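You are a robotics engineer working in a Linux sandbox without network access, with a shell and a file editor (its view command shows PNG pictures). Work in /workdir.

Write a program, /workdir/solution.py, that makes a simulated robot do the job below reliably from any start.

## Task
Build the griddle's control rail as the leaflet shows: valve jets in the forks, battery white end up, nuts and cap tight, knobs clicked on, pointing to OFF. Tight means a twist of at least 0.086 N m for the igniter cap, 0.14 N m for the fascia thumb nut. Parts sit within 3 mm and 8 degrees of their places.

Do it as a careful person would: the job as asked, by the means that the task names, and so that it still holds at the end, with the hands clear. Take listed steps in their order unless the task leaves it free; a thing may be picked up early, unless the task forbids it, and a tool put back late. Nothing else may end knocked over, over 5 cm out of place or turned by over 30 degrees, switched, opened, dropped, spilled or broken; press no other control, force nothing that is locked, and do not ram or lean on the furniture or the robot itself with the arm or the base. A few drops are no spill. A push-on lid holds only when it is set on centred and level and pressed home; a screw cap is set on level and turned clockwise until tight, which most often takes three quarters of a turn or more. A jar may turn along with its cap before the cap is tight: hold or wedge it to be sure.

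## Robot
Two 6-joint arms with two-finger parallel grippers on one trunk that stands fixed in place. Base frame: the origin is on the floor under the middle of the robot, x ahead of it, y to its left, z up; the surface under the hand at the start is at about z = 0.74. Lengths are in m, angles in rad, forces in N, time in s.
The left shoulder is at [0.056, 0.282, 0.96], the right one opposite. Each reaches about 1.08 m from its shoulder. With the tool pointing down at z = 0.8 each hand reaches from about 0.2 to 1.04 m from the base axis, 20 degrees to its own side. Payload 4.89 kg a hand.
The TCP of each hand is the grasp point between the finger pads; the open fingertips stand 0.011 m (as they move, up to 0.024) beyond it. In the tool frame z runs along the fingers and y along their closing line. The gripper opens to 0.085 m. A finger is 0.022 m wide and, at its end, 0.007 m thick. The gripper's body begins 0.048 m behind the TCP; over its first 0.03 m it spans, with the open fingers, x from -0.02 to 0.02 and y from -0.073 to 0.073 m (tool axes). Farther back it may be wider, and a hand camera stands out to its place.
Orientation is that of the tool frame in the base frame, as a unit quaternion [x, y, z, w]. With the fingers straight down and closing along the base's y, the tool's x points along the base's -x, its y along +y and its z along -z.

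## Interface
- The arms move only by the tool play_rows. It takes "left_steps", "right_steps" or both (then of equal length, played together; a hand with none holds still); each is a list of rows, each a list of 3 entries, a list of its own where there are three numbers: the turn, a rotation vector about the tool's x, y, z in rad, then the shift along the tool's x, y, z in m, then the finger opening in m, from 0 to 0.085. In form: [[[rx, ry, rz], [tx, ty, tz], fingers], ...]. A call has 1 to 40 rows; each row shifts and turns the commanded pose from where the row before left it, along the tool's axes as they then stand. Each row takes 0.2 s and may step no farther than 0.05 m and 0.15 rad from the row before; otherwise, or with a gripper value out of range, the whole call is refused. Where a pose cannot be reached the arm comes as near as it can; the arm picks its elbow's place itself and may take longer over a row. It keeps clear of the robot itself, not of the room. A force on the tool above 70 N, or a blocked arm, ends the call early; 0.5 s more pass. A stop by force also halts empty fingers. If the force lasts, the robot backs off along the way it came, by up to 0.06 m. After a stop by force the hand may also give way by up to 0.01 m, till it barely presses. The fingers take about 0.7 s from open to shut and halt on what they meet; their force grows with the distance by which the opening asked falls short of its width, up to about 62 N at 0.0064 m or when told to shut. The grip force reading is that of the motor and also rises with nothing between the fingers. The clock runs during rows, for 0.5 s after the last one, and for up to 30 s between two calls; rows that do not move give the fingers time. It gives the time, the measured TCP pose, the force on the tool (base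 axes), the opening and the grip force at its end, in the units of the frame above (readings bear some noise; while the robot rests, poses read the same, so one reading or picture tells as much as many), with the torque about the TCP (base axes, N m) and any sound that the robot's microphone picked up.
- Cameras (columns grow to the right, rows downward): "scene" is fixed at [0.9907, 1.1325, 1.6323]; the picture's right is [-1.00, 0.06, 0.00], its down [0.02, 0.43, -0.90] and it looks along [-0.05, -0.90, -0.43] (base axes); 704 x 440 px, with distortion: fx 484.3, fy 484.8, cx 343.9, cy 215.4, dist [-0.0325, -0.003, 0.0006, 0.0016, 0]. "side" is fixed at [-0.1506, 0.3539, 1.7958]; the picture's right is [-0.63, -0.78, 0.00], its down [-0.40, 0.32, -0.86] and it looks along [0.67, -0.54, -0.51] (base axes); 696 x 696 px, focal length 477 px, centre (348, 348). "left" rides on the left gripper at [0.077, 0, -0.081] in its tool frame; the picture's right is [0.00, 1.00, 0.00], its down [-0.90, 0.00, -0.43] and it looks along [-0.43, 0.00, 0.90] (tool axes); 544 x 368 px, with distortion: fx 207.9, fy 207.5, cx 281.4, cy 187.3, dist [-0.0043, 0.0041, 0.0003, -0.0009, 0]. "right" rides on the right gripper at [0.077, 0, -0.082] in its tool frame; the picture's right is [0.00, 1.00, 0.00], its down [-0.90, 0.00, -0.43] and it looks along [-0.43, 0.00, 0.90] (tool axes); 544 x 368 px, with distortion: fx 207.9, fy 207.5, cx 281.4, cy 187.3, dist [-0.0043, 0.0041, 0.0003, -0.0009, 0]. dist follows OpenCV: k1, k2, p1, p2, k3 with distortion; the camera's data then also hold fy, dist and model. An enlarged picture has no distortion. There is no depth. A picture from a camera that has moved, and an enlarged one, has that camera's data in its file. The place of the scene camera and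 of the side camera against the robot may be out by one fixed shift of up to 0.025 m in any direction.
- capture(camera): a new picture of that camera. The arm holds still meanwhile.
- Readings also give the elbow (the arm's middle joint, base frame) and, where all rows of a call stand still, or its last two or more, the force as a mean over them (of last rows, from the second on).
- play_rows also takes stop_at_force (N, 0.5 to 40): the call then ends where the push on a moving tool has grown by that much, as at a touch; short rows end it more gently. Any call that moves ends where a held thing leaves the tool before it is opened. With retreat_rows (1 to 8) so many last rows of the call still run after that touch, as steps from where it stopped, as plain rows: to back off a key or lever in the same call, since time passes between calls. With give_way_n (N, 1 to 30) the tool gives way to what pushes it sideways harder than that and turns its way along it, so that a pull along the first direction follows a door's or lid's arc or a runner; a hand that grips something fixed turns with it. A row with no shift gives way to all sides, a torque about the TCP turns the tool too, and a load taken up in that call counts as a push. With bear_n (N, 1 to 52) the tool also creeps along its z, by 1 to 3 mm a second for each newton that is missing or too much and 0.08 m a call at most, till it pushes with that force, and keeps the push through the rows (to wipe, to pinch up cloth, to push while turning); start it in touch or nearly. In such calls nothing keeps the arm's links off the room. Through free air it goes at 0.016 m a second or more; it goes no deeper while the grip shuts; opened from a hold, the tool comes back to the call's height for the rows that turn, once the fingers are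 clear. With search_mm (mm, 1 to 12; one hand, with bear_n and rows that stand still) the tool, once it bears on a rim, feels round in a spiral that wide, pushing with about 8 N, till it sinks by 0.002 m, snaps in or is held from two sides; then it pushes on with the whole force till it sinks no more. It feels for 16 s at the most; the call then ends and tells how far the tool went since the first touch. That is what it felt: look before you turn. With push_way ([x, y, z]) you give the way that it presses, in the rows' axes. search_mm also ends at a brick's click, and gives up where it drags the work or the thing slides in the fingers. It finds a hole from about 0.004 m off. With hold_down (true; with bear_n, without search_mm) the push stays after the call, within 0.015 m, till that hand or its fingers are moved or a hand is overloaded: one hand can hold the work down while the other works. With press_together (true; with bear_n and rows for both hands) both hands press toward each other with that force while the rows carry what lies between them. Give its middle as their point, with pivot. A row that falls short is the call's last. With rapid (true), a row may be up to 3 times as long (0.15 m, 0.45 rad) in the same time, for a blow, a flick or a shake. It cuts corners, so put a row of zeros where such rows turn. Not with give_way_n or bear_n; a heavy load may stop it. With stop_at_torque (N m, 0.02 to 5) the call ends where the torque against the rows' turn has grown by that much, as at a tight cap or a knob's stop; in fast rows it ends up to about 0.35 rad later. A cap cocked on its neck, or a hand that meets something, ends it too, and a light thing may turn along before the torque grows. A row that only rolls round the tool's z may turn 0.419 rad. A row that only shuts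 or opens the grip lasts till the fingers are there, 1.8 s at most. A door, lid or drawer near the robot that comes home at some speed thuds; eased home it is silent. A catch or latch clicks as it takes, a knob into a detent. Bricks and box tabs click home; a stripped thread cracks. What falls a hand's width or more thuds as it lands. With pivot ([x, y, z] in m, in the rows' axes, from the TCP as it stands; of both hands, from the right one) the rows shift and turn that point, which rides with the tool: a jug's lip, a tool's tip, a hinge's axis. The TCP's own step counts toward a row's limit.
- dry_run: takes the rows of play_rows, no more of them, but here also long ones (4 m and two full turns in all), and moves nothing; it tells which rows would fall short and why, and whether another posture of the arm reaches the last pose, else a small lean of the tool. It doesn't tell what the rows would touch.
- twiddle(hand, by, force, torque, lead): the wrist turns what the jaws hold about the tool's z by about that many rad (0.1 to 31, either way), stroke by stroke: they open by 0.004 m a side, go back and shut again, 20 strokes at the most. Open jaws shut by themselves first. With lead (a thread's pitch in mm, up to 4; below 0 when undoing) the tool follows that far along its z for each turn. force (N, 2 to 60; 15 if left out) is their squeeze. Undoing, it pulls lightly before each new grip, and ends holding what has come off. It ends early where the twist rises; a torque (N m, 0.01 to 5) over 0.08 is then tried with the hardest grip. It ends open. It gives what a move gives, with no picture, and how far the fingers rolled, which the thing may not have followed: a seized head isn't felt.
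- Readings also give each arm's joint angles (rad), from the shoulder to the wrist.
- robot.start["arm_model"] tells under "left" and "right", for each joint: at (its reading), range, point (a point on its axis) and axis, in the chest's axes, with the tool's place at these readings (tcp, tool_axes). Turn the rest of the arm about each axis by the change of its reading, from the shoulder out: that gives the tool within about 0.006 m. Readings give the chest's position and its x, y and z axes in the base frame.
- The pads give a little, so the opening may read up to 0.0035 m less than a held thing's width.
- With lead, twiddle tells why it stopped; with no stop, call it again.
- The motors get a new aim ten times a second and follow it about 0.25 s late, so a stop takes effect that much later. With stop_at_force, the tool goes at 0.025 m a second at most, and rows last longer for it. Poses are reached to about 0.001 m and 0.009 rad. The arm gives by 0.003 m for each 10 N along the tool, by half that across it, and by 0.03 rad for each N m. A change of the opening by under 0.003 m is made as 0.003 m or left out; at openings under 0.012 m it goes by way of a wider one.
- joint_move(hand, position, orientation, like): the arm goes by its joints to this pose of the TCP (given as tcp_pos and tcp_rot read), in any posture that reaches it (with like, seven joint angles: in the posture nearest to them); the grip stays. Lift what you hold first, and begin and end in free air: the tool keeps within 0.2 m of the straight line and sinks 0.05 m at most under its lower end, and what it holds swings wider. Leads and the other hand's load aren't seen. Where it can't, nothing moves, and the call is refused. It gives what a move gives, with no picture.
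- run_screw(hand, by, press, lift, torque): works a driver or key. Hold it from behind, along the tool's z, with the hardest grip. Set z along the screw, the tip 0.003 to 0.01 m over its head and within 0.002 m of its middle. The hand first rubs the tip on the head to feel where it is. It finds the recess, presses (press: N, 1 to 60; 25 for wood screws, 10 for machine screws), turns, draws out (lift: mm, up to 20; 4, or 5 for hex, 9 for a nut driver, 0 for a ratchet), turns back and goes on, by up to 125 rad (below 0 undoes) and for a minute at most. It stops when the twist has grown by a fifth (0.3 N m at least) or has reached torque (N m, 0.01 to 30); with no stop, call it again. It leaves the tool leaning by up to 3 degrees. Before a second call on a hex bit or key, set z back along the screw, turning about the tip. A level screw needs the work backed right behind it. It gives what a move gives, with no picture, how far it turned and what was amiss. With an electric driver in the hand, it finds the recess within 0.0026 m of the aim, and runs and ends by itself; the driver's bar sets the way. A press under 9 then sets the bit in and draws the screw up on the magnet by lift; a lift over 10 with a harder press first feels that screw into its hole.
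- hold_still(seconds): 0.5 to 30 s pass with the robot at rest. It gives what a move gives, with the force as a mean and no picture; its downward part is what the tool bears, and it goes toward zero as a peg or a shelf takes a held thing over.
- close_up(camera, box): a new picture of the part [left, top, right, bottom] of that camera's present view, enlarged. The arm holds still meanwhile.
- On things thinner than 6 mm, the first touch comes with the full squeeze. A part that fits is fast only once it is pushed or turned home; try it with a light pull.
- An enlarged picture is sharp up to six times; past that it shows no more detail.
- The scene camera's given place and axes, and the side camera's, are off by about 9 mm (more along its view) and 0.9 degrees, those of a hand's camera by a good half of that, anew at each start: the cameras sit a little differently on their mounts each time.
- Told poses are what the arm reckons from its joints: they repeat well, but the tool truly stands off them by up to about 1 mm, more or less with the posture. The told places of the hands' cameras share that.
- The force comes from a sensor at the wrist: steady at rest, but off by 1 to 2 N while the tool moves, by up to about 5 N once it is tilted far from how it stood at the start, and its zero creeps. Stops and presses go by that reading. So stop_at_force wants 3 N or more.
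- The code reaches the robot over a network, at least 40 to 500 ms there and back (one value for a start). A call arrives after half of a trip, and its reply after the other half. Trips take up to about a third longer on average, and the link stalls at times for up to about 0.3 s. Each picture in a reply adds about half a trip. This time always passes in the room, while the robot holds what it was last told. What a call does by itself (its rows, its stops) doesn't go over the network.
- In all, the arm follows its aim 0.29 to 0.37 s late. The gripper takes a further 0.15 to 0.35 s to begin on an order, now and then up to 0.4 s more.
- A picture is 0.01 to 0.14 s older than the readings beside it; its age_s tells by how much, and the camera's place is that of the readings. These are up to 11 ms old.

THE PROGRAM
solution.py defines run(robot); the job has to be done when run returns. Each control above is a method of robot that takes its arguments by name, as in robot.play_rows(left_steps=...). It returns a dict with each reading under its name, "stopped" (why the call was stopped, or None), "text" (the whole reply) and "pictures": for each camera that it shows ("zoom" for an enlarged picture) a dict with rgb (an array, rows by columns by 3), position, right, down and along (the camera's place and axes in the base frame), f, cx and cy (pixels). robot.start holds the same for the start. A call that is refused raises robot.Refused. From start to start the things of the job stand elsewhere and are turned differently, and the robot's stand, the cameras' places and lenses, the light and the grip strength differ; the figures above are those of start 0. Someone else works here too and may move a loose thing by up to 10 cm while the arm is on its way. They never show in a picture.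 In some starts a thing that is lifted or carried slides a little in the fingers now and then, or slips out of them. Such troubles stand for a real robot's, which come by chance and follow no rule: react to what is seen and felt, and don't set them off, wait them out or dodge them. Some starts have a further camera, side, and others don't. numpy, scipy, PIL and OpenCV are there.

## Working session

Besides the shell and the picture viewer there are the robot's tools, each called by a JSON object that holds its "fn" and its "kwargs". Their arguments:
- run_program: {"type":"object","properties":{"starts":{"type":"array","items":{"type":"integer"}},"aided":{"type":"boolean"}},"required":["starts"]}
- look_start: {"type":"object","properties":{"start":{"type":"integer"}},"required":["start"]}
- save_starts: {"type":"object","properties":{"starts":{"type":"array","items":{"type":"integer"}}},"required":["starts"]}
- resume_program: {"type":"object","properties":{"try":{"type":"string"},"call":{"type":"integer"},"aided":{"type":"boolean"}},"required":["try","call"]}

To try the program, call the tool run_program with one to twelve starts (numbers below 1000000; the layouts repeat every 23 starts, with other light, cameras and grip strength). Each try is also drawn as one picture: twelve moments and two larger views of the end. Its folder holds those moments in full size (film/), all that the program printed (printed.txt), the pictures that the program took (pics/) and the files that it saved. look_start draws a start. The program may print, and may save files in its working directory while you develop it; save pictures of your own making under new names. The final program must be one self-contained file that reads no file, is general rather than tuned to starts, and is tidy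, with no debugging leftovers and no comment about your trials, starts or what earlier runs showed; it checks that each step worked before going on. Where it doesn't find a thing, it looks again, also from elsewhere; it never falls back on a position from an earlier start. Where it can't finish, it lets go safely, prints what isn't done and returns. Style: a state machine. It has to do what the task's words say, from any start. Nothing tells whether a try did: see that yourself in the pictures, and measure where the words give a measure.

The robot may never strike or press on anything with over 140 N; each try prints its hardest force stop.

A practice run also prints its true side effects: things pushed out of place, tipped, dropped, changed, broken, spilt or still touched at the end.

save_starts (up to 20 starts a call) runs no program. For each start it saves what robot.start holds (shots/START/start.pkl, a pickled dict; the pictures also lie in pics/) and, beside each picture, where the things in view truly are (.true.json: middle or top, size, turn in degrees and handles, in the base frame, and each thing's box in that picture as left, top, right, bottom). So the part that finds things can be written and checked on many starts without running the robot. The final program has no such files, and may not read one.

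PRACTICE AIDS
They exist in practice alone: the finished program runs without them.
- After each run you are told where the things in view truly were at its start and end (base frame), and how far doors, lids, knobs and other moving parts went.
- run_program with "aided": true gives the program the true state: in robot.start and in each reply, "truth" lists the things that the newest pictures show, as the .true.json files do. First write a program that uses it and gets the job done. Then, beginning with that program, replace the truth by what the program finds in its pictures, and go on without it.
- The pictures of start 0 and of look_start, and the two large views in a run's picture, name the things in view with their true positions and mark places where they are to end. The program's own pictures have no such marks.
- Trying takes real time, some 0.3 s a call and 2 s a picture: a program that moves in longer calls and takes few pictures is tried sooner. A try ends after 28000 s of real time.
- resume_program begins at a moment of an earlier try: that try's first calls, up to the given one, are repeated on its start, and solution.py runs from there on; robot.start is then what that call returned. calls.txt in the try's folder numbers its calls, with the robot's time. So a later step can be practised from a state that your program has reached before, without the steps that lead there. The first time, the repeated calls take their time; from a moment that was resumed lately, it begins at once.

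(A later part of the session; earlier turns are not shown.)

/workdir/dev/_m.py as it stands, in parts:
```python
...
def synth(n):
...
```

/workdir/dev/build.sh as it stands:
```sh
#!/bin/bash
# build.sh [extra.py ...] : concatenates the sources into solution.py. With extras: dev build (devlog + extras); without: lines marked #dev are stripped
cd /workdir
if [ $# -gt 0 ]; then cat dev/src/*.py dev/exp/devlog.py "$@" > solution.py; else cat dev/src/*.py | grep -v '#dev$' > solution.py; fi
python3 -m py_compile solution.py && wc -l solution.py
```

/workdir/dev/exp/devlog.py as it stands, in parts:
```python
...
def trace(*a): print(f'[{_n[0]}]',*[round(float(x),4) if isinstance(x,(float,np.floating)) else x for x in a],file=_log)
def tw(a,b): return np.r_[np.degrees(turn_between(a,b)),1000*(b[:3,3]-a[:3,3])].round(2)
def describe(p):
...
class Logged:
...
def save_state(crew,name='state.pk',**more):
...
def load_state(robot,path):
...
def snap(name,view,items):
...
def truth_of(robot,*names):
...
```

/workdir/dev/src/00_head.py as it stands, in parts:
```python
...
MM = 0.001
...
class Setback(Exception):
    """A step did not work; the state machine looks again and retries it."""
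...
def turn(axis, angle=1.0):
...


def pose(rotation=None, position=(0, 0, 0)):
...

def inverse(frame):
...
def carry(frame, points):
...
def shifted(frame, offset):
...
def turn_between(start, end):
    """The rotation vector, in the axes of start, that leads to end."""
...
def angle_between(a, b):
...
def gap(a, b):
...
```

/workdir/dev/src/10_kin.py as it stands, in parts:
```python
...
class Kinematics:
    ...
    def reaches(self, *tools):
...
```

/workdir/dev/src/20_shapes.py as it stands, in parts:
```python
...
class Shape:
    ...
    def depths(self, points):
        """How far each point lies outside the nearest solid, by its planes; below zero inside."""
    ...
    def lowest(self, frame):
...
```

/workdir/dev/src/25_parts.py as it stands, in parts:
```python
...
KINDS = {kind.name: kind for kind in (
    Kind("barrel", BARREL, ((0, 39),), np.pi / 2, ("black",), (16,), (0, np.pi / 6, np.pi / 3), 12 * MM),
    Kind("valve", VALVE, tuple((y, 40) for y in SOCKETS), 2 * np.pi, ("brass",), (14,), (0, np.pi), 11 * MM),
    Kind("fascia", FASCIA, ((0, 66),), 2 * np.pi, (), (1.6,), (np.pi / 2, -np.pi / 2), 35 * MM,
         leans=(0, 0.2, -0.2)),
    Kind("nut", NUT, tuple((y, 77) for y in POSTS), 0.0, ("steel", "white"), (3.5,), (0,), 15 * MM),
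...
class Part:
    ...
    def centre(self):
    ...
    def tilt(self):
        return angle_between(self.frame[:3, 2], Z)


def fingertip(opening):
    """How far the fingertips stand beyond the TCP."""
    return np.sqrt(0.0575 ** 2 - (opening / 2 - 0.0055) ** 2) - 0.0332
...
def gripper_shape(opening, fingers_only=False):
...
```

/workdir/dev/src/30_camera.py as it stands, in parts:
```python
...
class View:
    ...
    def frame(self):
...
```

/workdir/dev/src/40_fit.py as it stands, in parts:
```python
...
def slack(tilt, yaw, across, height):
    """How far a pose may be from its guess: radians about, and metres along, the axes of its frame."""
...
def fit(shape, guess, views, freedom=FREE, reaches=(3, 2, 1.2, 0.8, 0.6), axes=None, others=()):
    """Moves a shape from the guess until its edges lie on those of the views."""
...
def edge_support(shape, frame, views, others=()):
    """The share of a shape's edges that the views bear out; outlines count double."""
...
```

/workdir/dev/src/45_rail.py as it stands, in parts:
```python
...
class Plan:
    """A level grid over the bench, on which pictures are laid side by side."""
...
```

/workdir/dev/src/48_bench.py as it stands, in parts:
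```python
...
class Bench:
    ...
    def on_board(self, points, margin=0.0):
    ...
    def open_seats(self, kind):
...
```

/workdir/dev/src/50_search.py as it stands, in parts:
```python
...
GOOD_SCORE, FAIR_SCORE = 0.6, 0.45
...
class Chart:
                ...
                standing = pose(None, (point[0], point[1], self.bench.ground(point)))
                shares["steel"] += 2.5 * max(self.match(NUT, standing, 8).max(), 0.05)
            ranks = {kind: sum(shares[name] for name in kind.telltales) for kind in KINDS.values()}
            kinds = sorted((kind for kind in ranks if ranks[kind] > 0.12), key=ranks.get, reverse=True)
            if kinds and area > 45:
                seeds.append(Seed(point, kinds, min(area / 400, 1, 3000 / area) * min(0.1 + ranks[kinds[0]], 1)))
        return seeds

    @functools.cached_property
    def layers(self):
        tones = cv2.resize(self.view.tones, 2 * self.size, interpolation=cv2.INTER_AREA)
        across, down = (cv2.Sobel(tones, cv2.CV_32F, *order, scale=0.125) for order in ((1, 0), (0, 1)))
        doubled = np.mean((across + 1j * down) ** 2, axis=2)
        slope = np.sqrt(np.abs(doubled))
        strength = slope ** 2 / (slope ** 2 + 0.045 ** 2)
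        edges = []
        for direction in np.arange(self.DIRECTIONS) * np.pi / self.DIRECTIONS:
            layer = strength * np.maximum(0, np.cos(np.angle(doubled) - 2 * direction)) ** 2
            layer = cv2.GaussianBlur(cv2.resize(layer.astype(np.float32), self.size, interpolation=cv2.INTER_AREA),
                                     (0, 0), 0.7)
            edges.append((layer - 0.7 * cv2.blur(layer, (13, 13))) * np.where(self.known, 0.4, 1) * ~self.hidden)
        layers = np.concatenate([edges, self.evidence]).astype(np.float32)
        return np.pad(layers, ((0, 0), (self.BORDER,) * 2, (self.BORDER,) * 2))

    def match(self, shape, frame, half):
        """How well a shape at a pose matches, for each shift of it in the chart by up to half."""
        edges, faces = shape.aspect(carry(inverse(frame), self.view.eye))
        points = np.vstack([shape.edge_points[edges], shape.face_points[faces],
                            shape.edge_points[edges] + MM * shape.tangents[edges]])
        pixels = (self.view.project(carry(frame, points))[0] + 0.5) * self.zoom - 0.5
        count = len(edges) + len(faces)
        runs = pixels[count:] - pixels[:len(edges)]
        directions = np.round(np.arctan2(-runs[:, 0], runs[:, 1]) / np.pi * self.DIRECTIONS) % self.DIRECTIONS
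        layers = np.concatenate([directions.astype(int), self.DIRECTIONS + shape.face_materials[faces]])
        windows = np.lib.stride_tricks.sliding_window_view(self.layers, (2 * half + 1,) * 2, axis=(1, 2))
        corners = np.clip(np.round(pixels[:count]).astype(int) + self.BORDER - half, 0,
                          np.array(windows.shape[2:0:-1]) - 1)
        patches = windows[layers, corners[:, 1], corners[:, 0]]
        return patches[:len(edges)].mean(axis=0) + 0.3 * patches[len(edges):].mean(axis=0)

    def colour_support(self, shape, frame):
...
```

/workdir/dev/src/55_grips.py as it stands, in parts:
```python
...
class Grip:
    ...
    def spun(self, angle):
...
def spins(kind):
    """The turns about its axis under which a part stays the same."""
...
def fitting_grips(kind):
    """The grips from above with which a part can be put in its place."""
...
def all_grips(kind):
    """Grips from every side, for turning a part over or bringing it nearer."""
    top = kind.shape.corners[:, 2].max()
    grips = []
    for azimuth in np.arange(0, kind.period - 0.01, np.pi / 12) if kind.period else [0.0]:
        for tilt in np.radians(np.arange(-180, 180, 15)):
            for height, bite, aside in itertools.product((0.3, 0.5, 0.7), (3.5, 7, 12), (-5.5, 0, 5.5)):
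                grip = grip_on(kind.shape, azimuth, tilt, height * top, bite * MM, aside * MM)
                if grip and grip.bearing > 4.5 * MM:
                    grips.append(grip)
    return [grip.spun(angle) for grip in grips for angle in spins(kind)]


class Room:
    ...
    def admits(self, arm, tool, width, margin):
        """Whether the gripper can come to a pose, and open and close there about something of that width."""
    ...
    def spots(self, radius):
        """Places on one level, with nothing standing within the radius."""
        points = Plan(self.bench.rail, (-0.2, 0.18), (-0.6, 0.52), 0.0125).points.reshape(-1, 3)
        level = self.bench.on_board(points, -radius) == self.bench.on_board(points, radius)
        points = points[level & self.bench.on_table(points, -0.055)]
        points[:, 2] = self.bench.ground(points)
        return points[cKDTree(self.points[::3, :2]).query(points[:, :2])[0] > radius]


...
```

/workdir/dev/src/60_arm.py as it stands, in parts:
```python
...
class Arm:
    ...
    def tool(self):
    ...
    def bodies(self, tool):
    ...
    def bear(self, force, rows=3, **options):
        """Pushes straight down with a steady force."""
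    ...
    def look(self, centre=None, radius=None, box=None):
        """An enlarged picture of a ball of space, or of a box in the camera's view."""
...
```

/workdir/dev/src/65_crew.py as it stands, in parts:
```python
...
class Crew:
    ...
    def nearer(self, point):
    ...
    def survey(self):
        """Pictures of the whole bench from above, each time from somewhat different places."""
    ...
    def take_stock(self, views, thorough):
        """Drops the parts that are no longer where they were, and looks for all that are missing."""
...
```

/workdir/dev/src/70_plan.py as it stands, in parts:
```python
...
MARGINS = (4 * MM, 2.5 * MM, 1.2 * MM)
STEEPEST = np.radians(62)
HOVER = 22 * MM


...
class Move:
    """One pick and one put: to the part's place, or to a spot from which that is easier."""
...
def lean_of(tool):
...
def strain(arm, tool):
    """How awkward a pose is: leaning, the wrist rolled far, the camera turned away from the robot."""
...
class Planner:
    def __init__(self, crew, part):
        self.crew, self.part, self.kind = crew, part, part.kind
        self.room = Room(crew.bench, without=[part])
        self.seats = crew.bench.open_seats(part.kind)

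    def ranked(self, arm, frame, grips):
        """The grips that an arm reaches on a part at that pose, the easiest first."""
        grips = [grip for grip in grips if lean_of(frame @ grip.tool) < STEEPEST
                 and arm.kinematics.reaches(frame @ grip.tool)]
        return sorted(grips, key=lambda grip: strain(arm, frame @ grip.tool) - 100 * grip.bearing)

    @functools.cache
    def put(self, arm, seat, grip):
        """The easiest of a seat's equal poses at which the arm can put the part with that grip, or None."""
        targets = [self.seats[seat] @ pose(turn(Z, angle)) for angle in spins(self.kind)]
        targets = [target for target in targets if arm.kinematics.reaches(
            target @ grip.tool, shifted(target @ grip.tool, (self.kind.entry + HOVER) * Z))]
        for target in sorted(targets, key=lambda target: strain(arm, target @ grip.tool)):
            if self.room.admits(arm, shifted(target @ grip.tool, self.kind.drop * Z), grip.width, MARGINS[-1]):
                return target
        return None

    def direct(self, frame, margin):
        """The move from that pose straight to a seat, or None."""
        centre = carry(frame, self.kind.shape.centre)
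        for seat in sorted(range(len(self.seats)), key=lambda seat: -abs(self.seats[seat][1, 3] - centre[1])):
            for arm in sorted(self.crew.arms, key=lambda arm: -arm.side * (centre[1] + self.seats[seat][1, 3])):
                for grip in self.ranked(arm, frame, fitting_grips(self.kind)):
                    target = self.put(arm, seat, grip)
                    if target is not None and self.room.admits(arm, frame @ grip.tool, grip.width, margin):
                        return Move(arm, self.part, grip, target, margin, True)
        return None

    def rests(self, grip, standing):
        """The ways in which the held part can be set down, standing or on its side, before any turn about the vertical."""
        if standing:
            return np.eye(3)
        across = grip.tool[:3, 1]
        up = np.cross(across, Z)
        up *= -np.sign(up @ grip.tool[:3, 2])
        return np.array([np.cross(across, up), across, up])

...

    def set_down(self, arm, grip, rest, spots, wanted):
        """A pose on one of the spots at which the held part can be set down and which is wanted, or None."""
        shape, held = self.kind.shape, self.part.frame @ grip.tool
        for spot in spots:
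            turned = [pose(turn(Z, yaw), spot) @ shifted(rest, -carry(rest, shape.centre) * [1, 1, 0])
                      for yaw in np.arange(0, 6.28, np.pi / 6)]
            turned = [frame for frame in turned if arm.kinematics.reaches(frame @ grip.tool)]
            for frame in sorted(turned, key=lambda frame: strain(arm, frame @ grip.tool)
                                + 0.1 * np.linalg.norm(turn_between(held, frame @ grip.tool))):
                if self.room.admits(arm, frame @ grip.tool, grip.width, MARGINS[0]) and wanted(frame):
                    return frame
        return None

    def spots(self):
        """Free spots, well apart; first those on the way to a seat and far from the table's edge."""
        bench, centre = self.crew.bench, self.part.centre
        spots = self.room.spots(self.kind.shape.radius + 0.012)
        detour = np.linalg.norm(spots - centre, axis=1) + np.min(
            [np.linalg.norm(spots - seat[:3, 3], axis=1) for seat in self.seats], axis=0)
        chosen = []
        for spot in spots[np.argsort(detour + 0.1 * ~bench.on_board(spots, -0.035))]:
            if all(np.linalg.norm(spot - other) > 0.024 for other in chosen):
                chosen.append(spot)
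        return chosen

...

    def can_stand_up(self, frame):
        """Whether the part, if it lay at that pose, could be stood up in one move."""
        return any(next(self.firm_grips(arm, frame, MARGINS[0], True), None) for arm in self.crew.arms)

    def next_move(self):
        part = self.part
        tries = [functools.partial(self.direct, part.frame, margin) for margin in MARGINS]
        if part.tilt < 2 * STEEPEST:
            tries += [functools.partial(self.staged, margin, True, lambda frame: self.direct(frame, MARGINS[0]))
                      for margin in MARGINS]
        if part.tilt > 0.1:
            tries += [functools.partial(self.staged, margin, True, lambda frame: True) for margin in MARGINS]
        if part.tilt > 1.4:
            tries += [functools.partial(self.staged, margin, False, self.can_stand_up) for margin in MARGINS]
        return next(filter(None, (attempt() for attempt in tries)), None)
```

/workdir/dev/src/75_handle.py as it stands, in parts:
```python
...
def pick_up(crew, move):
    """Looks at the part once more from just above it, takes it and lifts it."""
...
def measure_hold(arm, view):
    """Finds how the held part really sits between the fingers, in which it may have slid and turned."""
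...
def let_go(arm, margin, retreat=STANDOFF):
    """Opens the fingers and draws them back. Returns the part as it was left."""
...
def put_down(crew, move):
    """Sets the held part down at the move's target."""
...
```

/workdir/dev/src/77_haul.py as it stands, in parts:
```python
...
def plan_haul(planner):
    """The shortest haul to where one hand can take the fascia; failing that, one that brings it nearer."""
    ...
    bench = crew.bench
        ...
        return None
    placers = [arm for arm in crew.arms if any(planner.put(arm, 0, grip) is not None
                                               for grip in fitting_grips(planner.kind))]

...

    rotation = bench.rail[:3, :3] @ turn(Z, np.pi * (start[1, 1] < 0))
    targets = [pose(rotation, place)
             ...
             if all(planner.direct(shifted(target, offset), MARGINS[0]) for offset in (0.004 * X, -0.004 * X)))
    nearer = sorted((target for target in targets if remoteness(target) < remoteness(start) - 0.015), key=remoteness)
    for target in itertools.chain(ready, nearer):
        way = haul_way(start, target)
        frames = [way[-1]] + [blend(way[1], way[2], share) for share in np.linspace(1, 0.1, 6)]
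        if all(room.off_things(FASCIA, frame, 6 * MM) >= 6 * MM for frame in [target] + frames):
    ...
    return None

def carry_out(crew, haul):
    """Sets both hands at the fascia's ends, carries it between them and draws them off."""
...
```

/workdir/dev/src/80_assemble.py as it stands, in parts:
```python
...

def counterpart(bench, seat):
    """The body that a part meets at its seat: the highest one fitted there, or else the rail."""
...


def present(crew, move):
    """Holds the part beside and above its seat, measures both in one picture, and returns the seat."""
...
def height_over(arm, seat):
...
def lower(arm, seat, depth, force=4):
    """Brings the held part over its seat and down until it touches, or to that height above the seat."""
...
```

```bash
cd /workdir/dev; python3 - <<'E'
def sub(path,a,b):
    s=open(path).read(); assert s.count(a)==1,(path,a[:60],s.count(a)); open(path,'w').write(s.replace(a,b))
sub('_m.py',"RAILS={","RAILS={2:(.795,-.115),4:(.795,-.115),6:(.795,-.115),")
sub('src/55_grips.py','''    """Grips from every side, for turning a part over or bringing it nearer."""''','''    """Grips from every side, for turning a part over or bringing it nearer, and their poses as one array."""''')
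sub('src/55_grips.py','''                    grips.append(grip)
    return [grip.spun(angle) for grip in grips for angle in spins(kind)]
''','''                    grips.append(grip)
    grips = fitting_grips(kind) + [grip.spun(angle) for grip in grips for angle in spins(kind)]
    return grips, np.array([grip.tool for grip in grips])
''')
sub('src/55_grips.py','''        """Places on one level, with nothing standing within the radius."""
        points = Plan(self.bench.rail, (-0.2, 0.18), (-0.6, 0.52), 0.0125).points.reshape(-1, 3)''','''        """Places on one level, no farther off than the rail, with nothing standing within the radius."""
        points = Plan(self.bench.rail, (-0.2, 0.02), (-0.6, 0.52), 0.0125).points.reshape(-1, 3)''')
s=open('src/70_plan.py').read()
i=s.index('    def rests(self'); j=s.index('    def set_down')
s=s[:i]+'''    def rest(self, grip, standing):
        """The pose in which the held part is set down, standing or on its side, before any turn about the vertical."""
        across = grip.tool[:3, 1]
        up = np.cross(across, Z)
        up *= -np.sign(up @ grip.tool[:3, 2])
        rest = pose(None if standing else np.array([np.cross(across, up), across, up]))
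        return shifted(rest, -self.kind.shape.lowest(rest) * Z)

    def firm_grips(self, arm, frame, margin, standing):
        """Grips that the arm can take at that pose, with the rest that each leads to; the best first, one of a sort."""
        grips, tools = all_grips(self.kind)
        now = np.arccos(np.clip(-tools[:, :3, 2] @ frame[2, :3], -1, 1))
        then = np.arccos(np.clip(-tools[:, 2, 2] if standing else np.hypot(tools[:, 0, 2], tools[:, 1, 2]), -1, 1))
        usable = (np.maximum(now, then) < STEEPEST) & (np.abs(tools[:, :3, 1] @ frame[2, :3]) < 0.3)
        costs = np.maximum(now, then) + 0.2 * (now + then) - 60 * np.minimum([grip.bearing for grip in grips], 0.012)
        sorts = set()
        for index in np.flatnonzero(usable)[np.argsort(costs[usable], kind="stable")]:
            grip = grips[index]
            sort = tuple(np.round(grip.tool[:3, ::2], 1).ravel())
            if sort not in sorts and self.room.admits(arm, frame @ grip.tool, grip.width, margin):
                rest = self.rest(grip, standing)
                if gripper_shape(grip.width).lowest(rest @ grip.tool) > 2 * MM:
                    sorts.add(sort)
                    yield grip, rest

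'''+s[j:]
s=s.replace('''    def __init__(self, crew, part):
        self.crew, self.part, self.kind = crew, part, part.kind
''','''    """Plans the next move of one part. With another part given, it only gets out of that one's way."""

    def __init__(self, crew, part, in_way_of=None):
        self.crew, self.part, self.kind, self.in_way_of = crew, part, part.kind, in_way_of
''')
s=s.replace('''        spots = self.room.spots(self.kind.shape.radius + 0.012)
''','''        spots = self.room.spots(self.kind.shape.radius + 0.012)
        if self.in_way_of:
            spots = spots[self.in_way_of.distances(spots) > 0.1]
''')
s=s.replace('''        tries = [functools.partial(self.direct, part.frame, margin) for margin in MARGINS]
''','''        tries = [functools.partial(self.direct, part.frame, margin) for margin in MARGINS if not self.in_way_of]
        if self.kind.name == "fascia":
            return next(filter(None, (attempt() for attempt in tries)), None) or plan_haul(self)
''')
s=s.replace("        if part.tilt > 0.1:\n","        if part.tilt > 0.1 or self.in_way_of or not self.direct(part.frame, 0.0):\n")
s+='''

def plan_step(crew, kind):
    """The next move for any loose part of a kind; where all are hemmed in, one that takes a neighbour away."""
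    bench = crew.bench
    parts = sorted((part for part in bench.loose if part.kind is kind), key=lambda part: (part.tilt > 0.1, -part.score))
    for part in parts:
        if move := Planner(crew, part).next_move():
            return move
    for part in parts:
        reach = 0.2 if kind.name == "fascia" else 0.08
        for other in sorted(bench.loose, key=lambda other: part.distances(other.centre[None])[0]):
            if other is not part and other.kind.name != "fascia" and part.distances(other.centre[None])[0] < reach:
                if move := Planner(crew, other, in_way_of=part).next_move():
                    return move
    raise Setback(f"there is no way to take a {kind.name}" if parts else f"no loose {kind.name} is known")
'''
s=s.replace(" or self.in_way_of or not self.direct(part.frame, 0.0):"," or self.in_way_of:")
open('src/70_plan.py','w').write(s)
sub('src/25_parts.py','''        return angle_between(self.frame[:3, 2], Z)
''','''        return angle_between(self.frame[:3, 2], Z)

    def distances(self, points):
        return self.kind.shape.depths(carry(inverse(self.frame), points))
''')
E
cat > _n.py <<'E'
exec(open('_m.py').read().split("if __name__=='__main__'")[0])
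for n in map(int,sys.argv[1:]):
    crew=synth(n); bench=crew.bench; out=f'{n}:'; t0=time.time(); worst=0
    for k in KINDS.values():
        for step in range(16):
            if not bench.open_seats(k) or not any(p.kind is k for p in bench.loose): break
            t=time.time()
            try: m=plan_step(crew,k)
            except Setback as e:
                out+=f' FAIL({k.name} {[describe(p) for p in bench.loose if p.kind is k]})'; bench.loose=[p for p in bench.loose if p.kind is not k]; bench.fitted+=[Part(k,s) for s in bench.open_seats(k)]; break
            finally: worst=max(worst,time.time()-t)
            if isinstance(m,Haul): out+=' HAUL'; m.part.frame=m.target; continue
            l=np.degrees([lean_of(m.part.frame@m.grip.tool),lean_of(m.target@m.grip.tool)]).round().astype(int)
            out+=f" {m.part.kind.name[:3]}{m.arm.hand[0].upper()}{'' if m.final else '>'}{f'({l[0]},{l[1]})' if l.any() else ''}{'' if m.margin==MARGINS[0] else '!'}"
            m.part.frame=m.target
            if m.final: bench.loose.remove(m.part); bench.fitted.append(m.part)
    print(out,f'| {time.time()-t0:.0f}s worst {worst:.0f}s',flush=True)
E
(python3 _n.py 0 1 2 3 4 5 6 7 8 9 10 11 > /tmp/a.txt 2>&1 & python3 _n.py 12 13 14 15 16 17 18 19 20 21 22 > /tmp/b.txt 2>&1; wait); cat /tmp/a.txt /tmp/b.txt
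```

```text
Still running in the background as job /tmp/bash_jobs.1000/cbf887ee95a0 (pid 2987).
```

```bash
cat /tmp/a.txt /tmp/b.txt; ps aux | grep _n.py | head
```

```text
0: barL valL valL valL> valR valL> valR fasR(11,11) nutR> nutR nutL batR capR knoR knoR knoR knoR | 4s worst 2s
1: barL valL valL valR valL> valR HAUL fasL(11,11) nutL nutR batR capR knoR knoR knoR> knoL knoR> knoL | 7s worst 3s
2: barR valL valL valR valL> valR fasR(11,11) nutR nutL batR capR knoR knoR knoR knoR | 0s worst 0s
3: barL valL> valR valL valL valL>(33,45) valL HAUL fasR(11,11) nutL> nutR nutL batR capR>(45,45) capR>(47,45) capR knoL knoR knoR knoR | 5s worst 3s
4: barL> barR valL valL valR valL> valR HAUL fasR(11,11) nutR nutR batR capR knoR knoR knoR knoR | 2s worst 1s
12: barL valL valL valL! valR HAUL fasL(11,11) nutL> nutR nutL batR>(30,60) batR capL>(45,45) capR>(47,45) capL knoL knoR knoR knoR> knoL | 9s worst 3s
13: barL valR valL valL! valL>(15,15) valR HAUL fasL nutL nutR batR capR knoR knoR knoR> knoL knoR> knoL | 6s worst 2s
agent     3119  0.0  0.0   4320  2676 ?        S    07:04   0:00 grep _n.py
```

```bash
kill -- -$(cat /tmp/bash_jobs.1000/cbf887ee95a0/pid); cd /workdir/dev; python3 - <<'E'
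s=open('src/70_plan.py').read()
i=s.index('    def ranked(self'); j=s.index('    @functools.cache\n    def put')
s=s[:i]+s[j:]
i=s.index('    def direct(self'); j=s.index('    def rest(self')
s=s[:i]+'''    @functools.cached_property
    def placers(self):
        """The arms that can put the part in a seat."""
        return [arm for arm in self.crew.arms if any(self.put(arm, seat, grip) is not None
                for seat in range(len(self.seats)) for grip in fitting_grips(self.kind))]

    def remoteness(self, point):
        return min((np.linalg.norm((point - arm.kinematics.base)[:2]) for arm in self.placers), default=0)

    def direct(self, frame, margin):
        """The move from that pose straight to a seat, or None."""
        side = frame[1, 3]
        takes = {arm: sorted((grip for grip in fitting_grips(self.kind) if lean_of(frame @ grip.tool) < STEEPEST
                              and arm.kinematics.reaches(frame @ grip.tool)),
                             key=lambda grip: strain(arm, frame @ grip.tool) - 100 * grip.bearing)
                 for arm in self.placers}
        admitted = functools.cache(lambda arm, grip: self.room.admits(arm, frame @ grip.tool, grip.width, margin))
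        for seat in sorted(range(len(self.seats)), key=lambda seat: -abs(self.seats[seat][1, 3] - side)):
            for arm in sorted(takes, key=lambda arm: -arm.side * (side + self.seats[seat][1, 3])):
                for grip in takes[arm]:
                    if self.put(arm, seat, grip) is not None and admitted(arm, grip):
                        return Move(arm, self.part, grip, self.put(arm, seat, grip), margin, True)
        return None

'''+s[j:]
i=s.index('    def set_down(self'); j=s.index('    def can_stand_up')
s=s[:i]+'''    def set_downs(self, arm, grip, rest):
        """Poses on free spots at which the held part can be set down, a few to a spot."""
        held = self.part.frame @ grip.tool
        rest = shifted(rest, -carry(rest, self.kind.shape.centre) * [1, 1, 0])
        for spot in self.spots:
            turned = [pose(turn(Z, yaw), spot) @ rest for yaw in np.arange(0, 6.28, np.pi / 6)]
            turned = sorted((frame for frame in turned if arm.kinematics.reaches(frame @ grip.tool)),
                            key=lambda frame: strain(arm, frame @ grip.tool)
                            + 0.1 * np.linalg.norm(turn_between(held, frame @ grip.tool)))
            yield from itertools.islice((frame for frame in turned if self.room.admits(
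                arm, frame @ grip.tool, grip.width, MARGINS[0])), 3)

    @functools.cached_property
    def spots(self):
        """Free spots, well apart; first those on the way to a seat, in easy reach and far from the table's edge."""
        spots = self.room.spots(self.kind.shape.radius + 0.012)
        if self.in_way_of:
            spots = spots[self.in_way_of.distances(spots) > 0.1]
        costs = (np.linalg.norm(spots - self.part.centre, axis=1)
                 + np.min([np.linalg.norm(spots - seat[:3, 3], axis=1) for seat in self.seats], axis=0)
                 + 0.1 * ~self.crew.bench.on_board(spots, -0.035)
                 + [self.remoteness(spot) > EASY_REACH for spot in spots])
        chosen = []
        for spot in spots[np.argsort(costs)]:
            if all(np.linalg.norm(spot - other) > 0.024 for other in chosen):
                chosen.append(spot)
        return chosen

    def staged(self, margin, standing, wanted, tries):
        """The move to a spot at which the part stands, or lies on its side, in a way that is wanted."""
        for arm in sorted(self.crew.arms, key=lambda arm: -arm.side * self.part.centre[1]):
            for grip, rest in itertools.islice(self.firm_grips(arm, self.part.frame, margin, standing), 4):
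                for target in itertools.islice(self.set_downs(arm, grip, rest), tries):
                    if wanted(target):
                        return Move(arm, self.part, grip, target, margin, False)
        return None

'''+s[j:]
i=s.index('    def next_move(self'); j=s.index('def plan_step')
s=s[:i]+'''    def options(self):
        """Moves, or None where there is no such move, from the best sort to the worst."""
        part = self.part
        if not self.in_way_of:
            yield from (self.direct(part.frame, margin) for margin in MARGINS)
        if self.kind.name == "fascia":
            yield plan_haul(self)
            return
        if part.tilt < 2 * STEEPEST:
            yield from (self.staged(margin, True, lambda frame: self.direct(frame, MARGINS[0]), 18) for margin in MARGINS)
            if part.tilt > 0.1 or self.in_way_of:
                yield from (self.staged(margin, True, lambda frame: True, 1) for margin in MARGINS)
        if part.tilt > 1.4:
            yield from (self.staged(margin, False, self.can_stand_up, 4) for margin in MARGINS)

    def next_move(self):
        return next(filter(None, self.options()), None)


'''+s[j:]
s=s.replace("HOVER = 22 * MM\n","HOVER, EASY_REACH = 22 * MM, 0.89\n")
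open('src/70_plan.py','w').write(s)
s=open('src/77_haul.py').read()
i=s.index('    placers = '); j=s.index('    rotation = bench')
s=s[:i]+s[j:]
s=s.replace('''    nearer = sorted((target for target in targets if remoteness(target) < remoteness(start) - 0.015), key=remoteness)
''','''    nearer = sorted((target for target in targets
                     if planner.remoteness(target[:3, 3]) < planner.remoteness(start[:3, 3]) - 0.015),
                    key=lambda target: planner.remoteness(target[:3, 3]))
''')
open('src/77_haul.py','w').write(s)
E
(timeout 400 python3 _n.py 5 6 7 8 9 10 11 3 > /tmp/a.txt 2>&1 & timeout 400 python3 _n.py 14 15 16 17 18 19 20 21 22 > /tmp/b.txt 2>&1; wait); cat /tmp/a.txt /tmp/b.txt
```

```text
5: barL valL valL valL valR fasL(11,11) nutL batR> FAIL(nut ['nut [626.    6.  750.8] yaw -178.0 tilt 90.0 s 0.00']) batR capR knoL knoR knoR knoR> knoL | 131s worst 67s
6: barR valL valR valL! valL>(15,15) valR HAUL fasR(11,11) nutR nutR batR capR knoR knoR knoR knoR | 4s worst 2s
7: barR valL valL valL> valR valR fasR(11,11) nutR> nutR nutR batR capR knoR knoR knoR knoR | 2s worst 1s
8: barR valL> valR valR valL valL! fasR(11,11) nutR nutR batR capL>(45,45) capR>(47,45) capR knoR knoR knoR knoR | 15s worst 14s
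9: barR valL! valL>(15,15) valR valL> valR valR HAUL fasR(11,11) nutR nutR> nutL batR capR knoR knoR knoR knoR> knoL | 2s worst 1s
10: barL> barR valR valR valL valL fasR(11,11) nutR nutR batR capR knoR knoR knoR knoR | 2s worst 1s
11: barL valR valL! valL valL HAUL fasR(11,11) nutL nutR batL>(30,60) batR capR knoR knoR knoR knoR> knoL | 2s worst 1s
3: barL valL> valR valL valL valL>(33,45) valL HAUL fasR(11,11) nutL> nutR nutL batR capR>(45,45) capR>(47,45) capR knoL knoR knoR knoR | 5s worst 2s
14: barL valL> valR valL valL valL HAUL fasL(11,11) nutL batL> capR>(45,45) FAIL(nut ['nut [637.   24.  750.8] yaw 0.0 tilt 90.0 s 0.00']) batR capR knoL knoR knoR knoR>(4,15) knoR>(45,45) knoL | 130s worst 55s
15: barL> barR valL! valL valL> valR valL>(15,15) valR HAUL fasL(11,11) nutL nutR batR>(30,60) batR capR knoR knoR knoR> knoL knoR> knoL | 3s worst 1s
16: barL valL valR valL valL>(45,45) valR fasR(11,11) nutL nutR batR capR>(45,45) capR>(47,45) capR knoR knoR knoR knoR | 3s worst 2s
17: barL> barR valL valL valR valL> valR fasR(11,11) nutR nutR batR capR>(45,45) capR knoR knoR knoR knoR>(4,15) knoR>(45,45) knoR | 2s worst 0s
18: barL> barR valL valL> valR valR valL> valR HAUL fasR(11,11) nutR> nutR nutR> nutL batR capR knoR knoR knoR knoR> knoL | 4s worst 1s
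19: barR valL valL> valR valR valL>(15,15) valR HAUL fasR(11,11) nutR nutR> nutL batR capR knoR knoR knoR knoR | 3s worst 1s
20: barL valL valL! valL> valR valL> valR knoR>(15,15) HAUL fasL nutL nutR batR capR knoR knoR knoR> knoL knoR> knoL | 10s worst 6s
21: barL> barR valL> valR valL! valR valL> valR HAUL fasR(11,11) nutR nutR> nutL batR>(30,60) batR capR knoR knoR knoR knoR> knoL | 2s worst 1s
22: barL valL valL valL> valR valL> valR HAUL fasL(11,11) nutR capR>(45,45) FAIL(nut ['nut [687.   40.  750.8] yaw 180.0 tilt 90.0 s 0.00']) batR capR>(45,45) capR knoR knoR knoR> knoL knoR> knoL | 54s worst 26s
```

```bash
cd /workdir/dev; python3 - <<'E'
def sub(path,a,b):
    s=open(path).read(); assert s.count(a)==1,(path,a[:60],s.count(a)); open(path,'w').write(s.replace(a,b))
sub('src/55_grips.py','(3.5, 7, 12), (-5.5, 0, 5.5)','(0.5, 3.5, 7, 12), (-5.5, 0, 5.5)')
sub('src/70_plan.py','''                if gripper_shape(grip.width).lowest(rest @ grip.tool) > 2 * MM:
                    sorts.add(sort)
                    yield grip, rest
''','''                lacking = 2 * MM - gripper_shape(grip.width).lowest(rest @ grip.tool)
                if lacking < (3 * MM if self.kind.name == "nut" else 0):
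                    sorts.add(sort)
                    yield grip, shifted(rest, max(lacking, 0) * Z)
''')
E
(timeout 400 python3 _n.py 5 22 > /tmp/a.txt 2>&1 & timeout 400 python3 _n.py 14 8 > /tmp/b.txt 2>&1; wait); cat /tmp/a.txt /tmp/b.txt
```

```text
5: barL valL valL valL valR fasL(11,11) nutL nutL>(30,60) nutR batR capR knoL knoR knoR knoR> knoL | 4s worst 3s
22: barL valL valL valL> valR valL> valR HAUL fasL(11,11) nutR nutL>(30,60) nutL batR capR>(45,45) capL>(47,45) capR knoR knoR knoR> knoL knoR> knoL | 12s worst 4s
14: barL valL> valR valL valL valL HAUL fasL(11,11) nutL nutL>(30,30)! nutR>(30,60) nutR batL capR>(45,45) capL knoL knoR knoR knoR>(49,60)! knoL | 14s worst 6s
8: barR valL> valR valR valL valL! fasR(11,11) nutR nutR batR capL>(45,45) capR>(47,45) capR knoR knoR knoR knoR | 13s worst 11s
```

```bash
cd /workdir/dev
cat >> src/80_assemble.py <<'E'


def push_home(arm, seat, force):
    """Feels for the way in where the part does not slide in by itself, and presses it home."""
    lower(arm, seat, -3 * MM)
    trace("touch", hh(arm, seat))  #dev
    if height_over(arm, seat) > SEATED:
        arm.bear(force, search_mm=4)
        trace("search", hh(arm, seat))  #dev
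    arm.bear(force, rows=5)
    trace("bear", hh(arm, seat))  #dev
    arm.bear(2, rows=5)


def is_home(arm, seat):
    """Whether the held part is down on its seat. One that seems too high may only have slid in the fingers."""
    if height_over(arm, seat) > SEATED:
        measure_hold(arm, arm.look(carry(arm.tool, arm.held.centre), min(arm.held.kind.shape.radius + 0.015, 0.12)))
    return height_over(arm, seat) < SEATED


def check_seated(crew, arm, part, seat):
    """Looks at a part that has just been let go, and counts it as fitted if it sits in its place."""
    bench, shape = crew.bench, part.kind.shape
    view, others = arm.look(carry(seat, shape.centre), min(shape.radius + 0.02, 0.2)), bench.bodies()
    frame = fit(shape, seat, [view], slack(0.02, 0.05, 0.002, 0.002), others=others)
    score = edge_support(shape, frame, [view], others)
    trace("after", round(score, 2), tw(seat, frame))  #dev
    snap("after", view, [(shape, frame)] + others[:1] + [p.body for p in bench.fitted])  #dev
    return score > FAIR_SCORE and gap(frame, seat) < 2.5 * MM and np.linalg.norm(turn_between(seat, frame)) < 0.1
E
sed -i 's/^def counterpart(bench, seat):/SEATED = 2 * MM\n\n\ndef counterpart(bench, seat):/' src/80_assemble.py
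cat >> exp/devlog.py <<'E'
def hh(arm,seat): return round(1000*height_over(arm,seat),2), (1000*((arm.tool@arm.held.frame)[:2,3]-seat[:2,3])).round(2), np.degrees(turn_between(seat,arm.tool@arm.held.frame)).round(2)
def refresh(crew):
    crew.take_stock(crew.survey(),False)
    for p in crew.bench.loose: trace('HAVE',describe(p))
def fetch(crew,name):
    for _ in range(8):
        try:
            move=plan_step(crew,KINDS[name])
            if isinstance(move,Haul): trace('HAUL',move.target[:3,3]); carry_out(crew,move); continue
            trace('MOVE',describe(move.part),move.arm.hand,move.final,move.target[:3,3]); pick_up(crew,move)
            if move.final: return move
            put_down(crew,move)
        except Setback as e:
            trace('SETBACK',e)
            if any(a.held for a in crew.arms): raise
            refresh(crew)
def done(crew,move,seat):
    p=let_go(move.arm,0.003); ok=check_seated(crew,move.arm,p,seat); p.frame=move.target; crew.bench.fitted.append(p); trace('DONE',p.kind.name,ok); save_state(crew,f'state{len(crew.bench.fitted)}.pk')
E
cat > exp/e4.py <<'E'
def run(robot):
    robot=Logged(robot); crew,_=load_state(robot,'/workdir/runs/009_start0/state.pk'); bench=crew.bench
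    bench.loose=[p for p in bench.loose if p.score==0 and not(p.kind.name=='nut' and p.tilt>1)]
    for name in ('barrel','valve','valve','valve','valve','fascia'):
        move=fetch(crew,name); arm=move.arm; seat=present(crew,move)
        push_home(arm,seat,15); trace('home',is_home(arm,seat),hh(arm,seat))
        done(crew,move,seat)
    truth_of(robot,'valve','barrel','rail','fascia')
E
./build.sh dev/exp/e4.py
```

```text
2182 solution.py
```

{"fn": "resume_program", "kwargs": {"try": "runs/009_start0", "call": 112, "aided": true}}

```text
start 0: the program ran to its end; ended at 577 s after 188 calls; force stops 0; side effects: none; picture: runs/012_start0/film.png
truly, at the start (base frame, m): gas valve middle [0.934, 0.297, 0.783], turned -42.0 degrees; gas valve middle [0.751, 0.214, 0.783], turned 58.0 degrees; gas valve middle [0.658, 0.285, 0.783], turned 84.0 degrees; gas valve middle [0.839, 0.268, 0.783], turned 95.0 degrees; igniter barrel middle [0.699, 0.148, 0.778], turned -30.0 degrees; igniter battery middle [0.636, 0.017, 0.765], turned -115.0 degrees; control fascia middle [0.925, -0.065, 0.757], turned -90.0 degrees; burner knob middle [0.744, -0.505, 0.753], turned 88.0 degrees; burner knob middle [0.67, -0.471, 0.765], turned 120.0 degrees; burner knob middle [0.894, -0.357, 0.765], turned -160.0 degrees; burner knob middle [0.772, -0.454, 0.765], turned -91.0 degrees; igniter cap middle [0.608, -0.164, 0.754], turned -98.0 degrees; fascia thumb nut middle [0.631, -0.22, 0.747], turned 64.0 degrees; fascia thumb nut middle [0.67, -0.247, 0.759], turned -84.0 degrees; gas rail middle [0.795, -0.052, 0.798], turned -90.0 degrees
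truly, at the end (base frame, m): gas valve middle [0.808, -0.146, 0.823], turned -90.0 degrees; gas valve middle [0.808, -0.211, 0.823], turned -90.0 degrees; gas valve middle [0.81, 0.079, 0.823], turned -91.0 degrees; gas valve middle [0.81, 0.015, 0.823], turned -90.0 degrees; igniter barrel middle [0.794, -0.066, 0.818], turned -90.0 degrees; igniter battery middle [0.636, 0.017, 0.765], turned -115.0 degrees; control fascia middle [0.794, -0.065, 0.824], turned -91.0 degrees; burner knob middle [0.744, -0.505, 0.753], turned 88.0 degrees; burner knob middle [0.671, -0.471, 0.765], turned 120.0 degrees; burner knob middle [0.894, -0.357, 0.765], turned -160.0 degrees; burner knob middle [0.772, -0.454, 0.765], turned -91.0 degrees; igniter cap middle [0.608, -0.164, 0.754], turned -98.0 degrees; fascia thumb nut middle [0.631, -0.22, 0.747], turned 64.0 degrees; fascia thumb nut middle [0.67, -0.247, 0.759], turned -84.0 degrees; gas rail middle [0.794, -0.053, 0.798], turned -91.0 degrees; griddle board middle [0.81, -0.065, 0.753], turned -90.0 degrees
```

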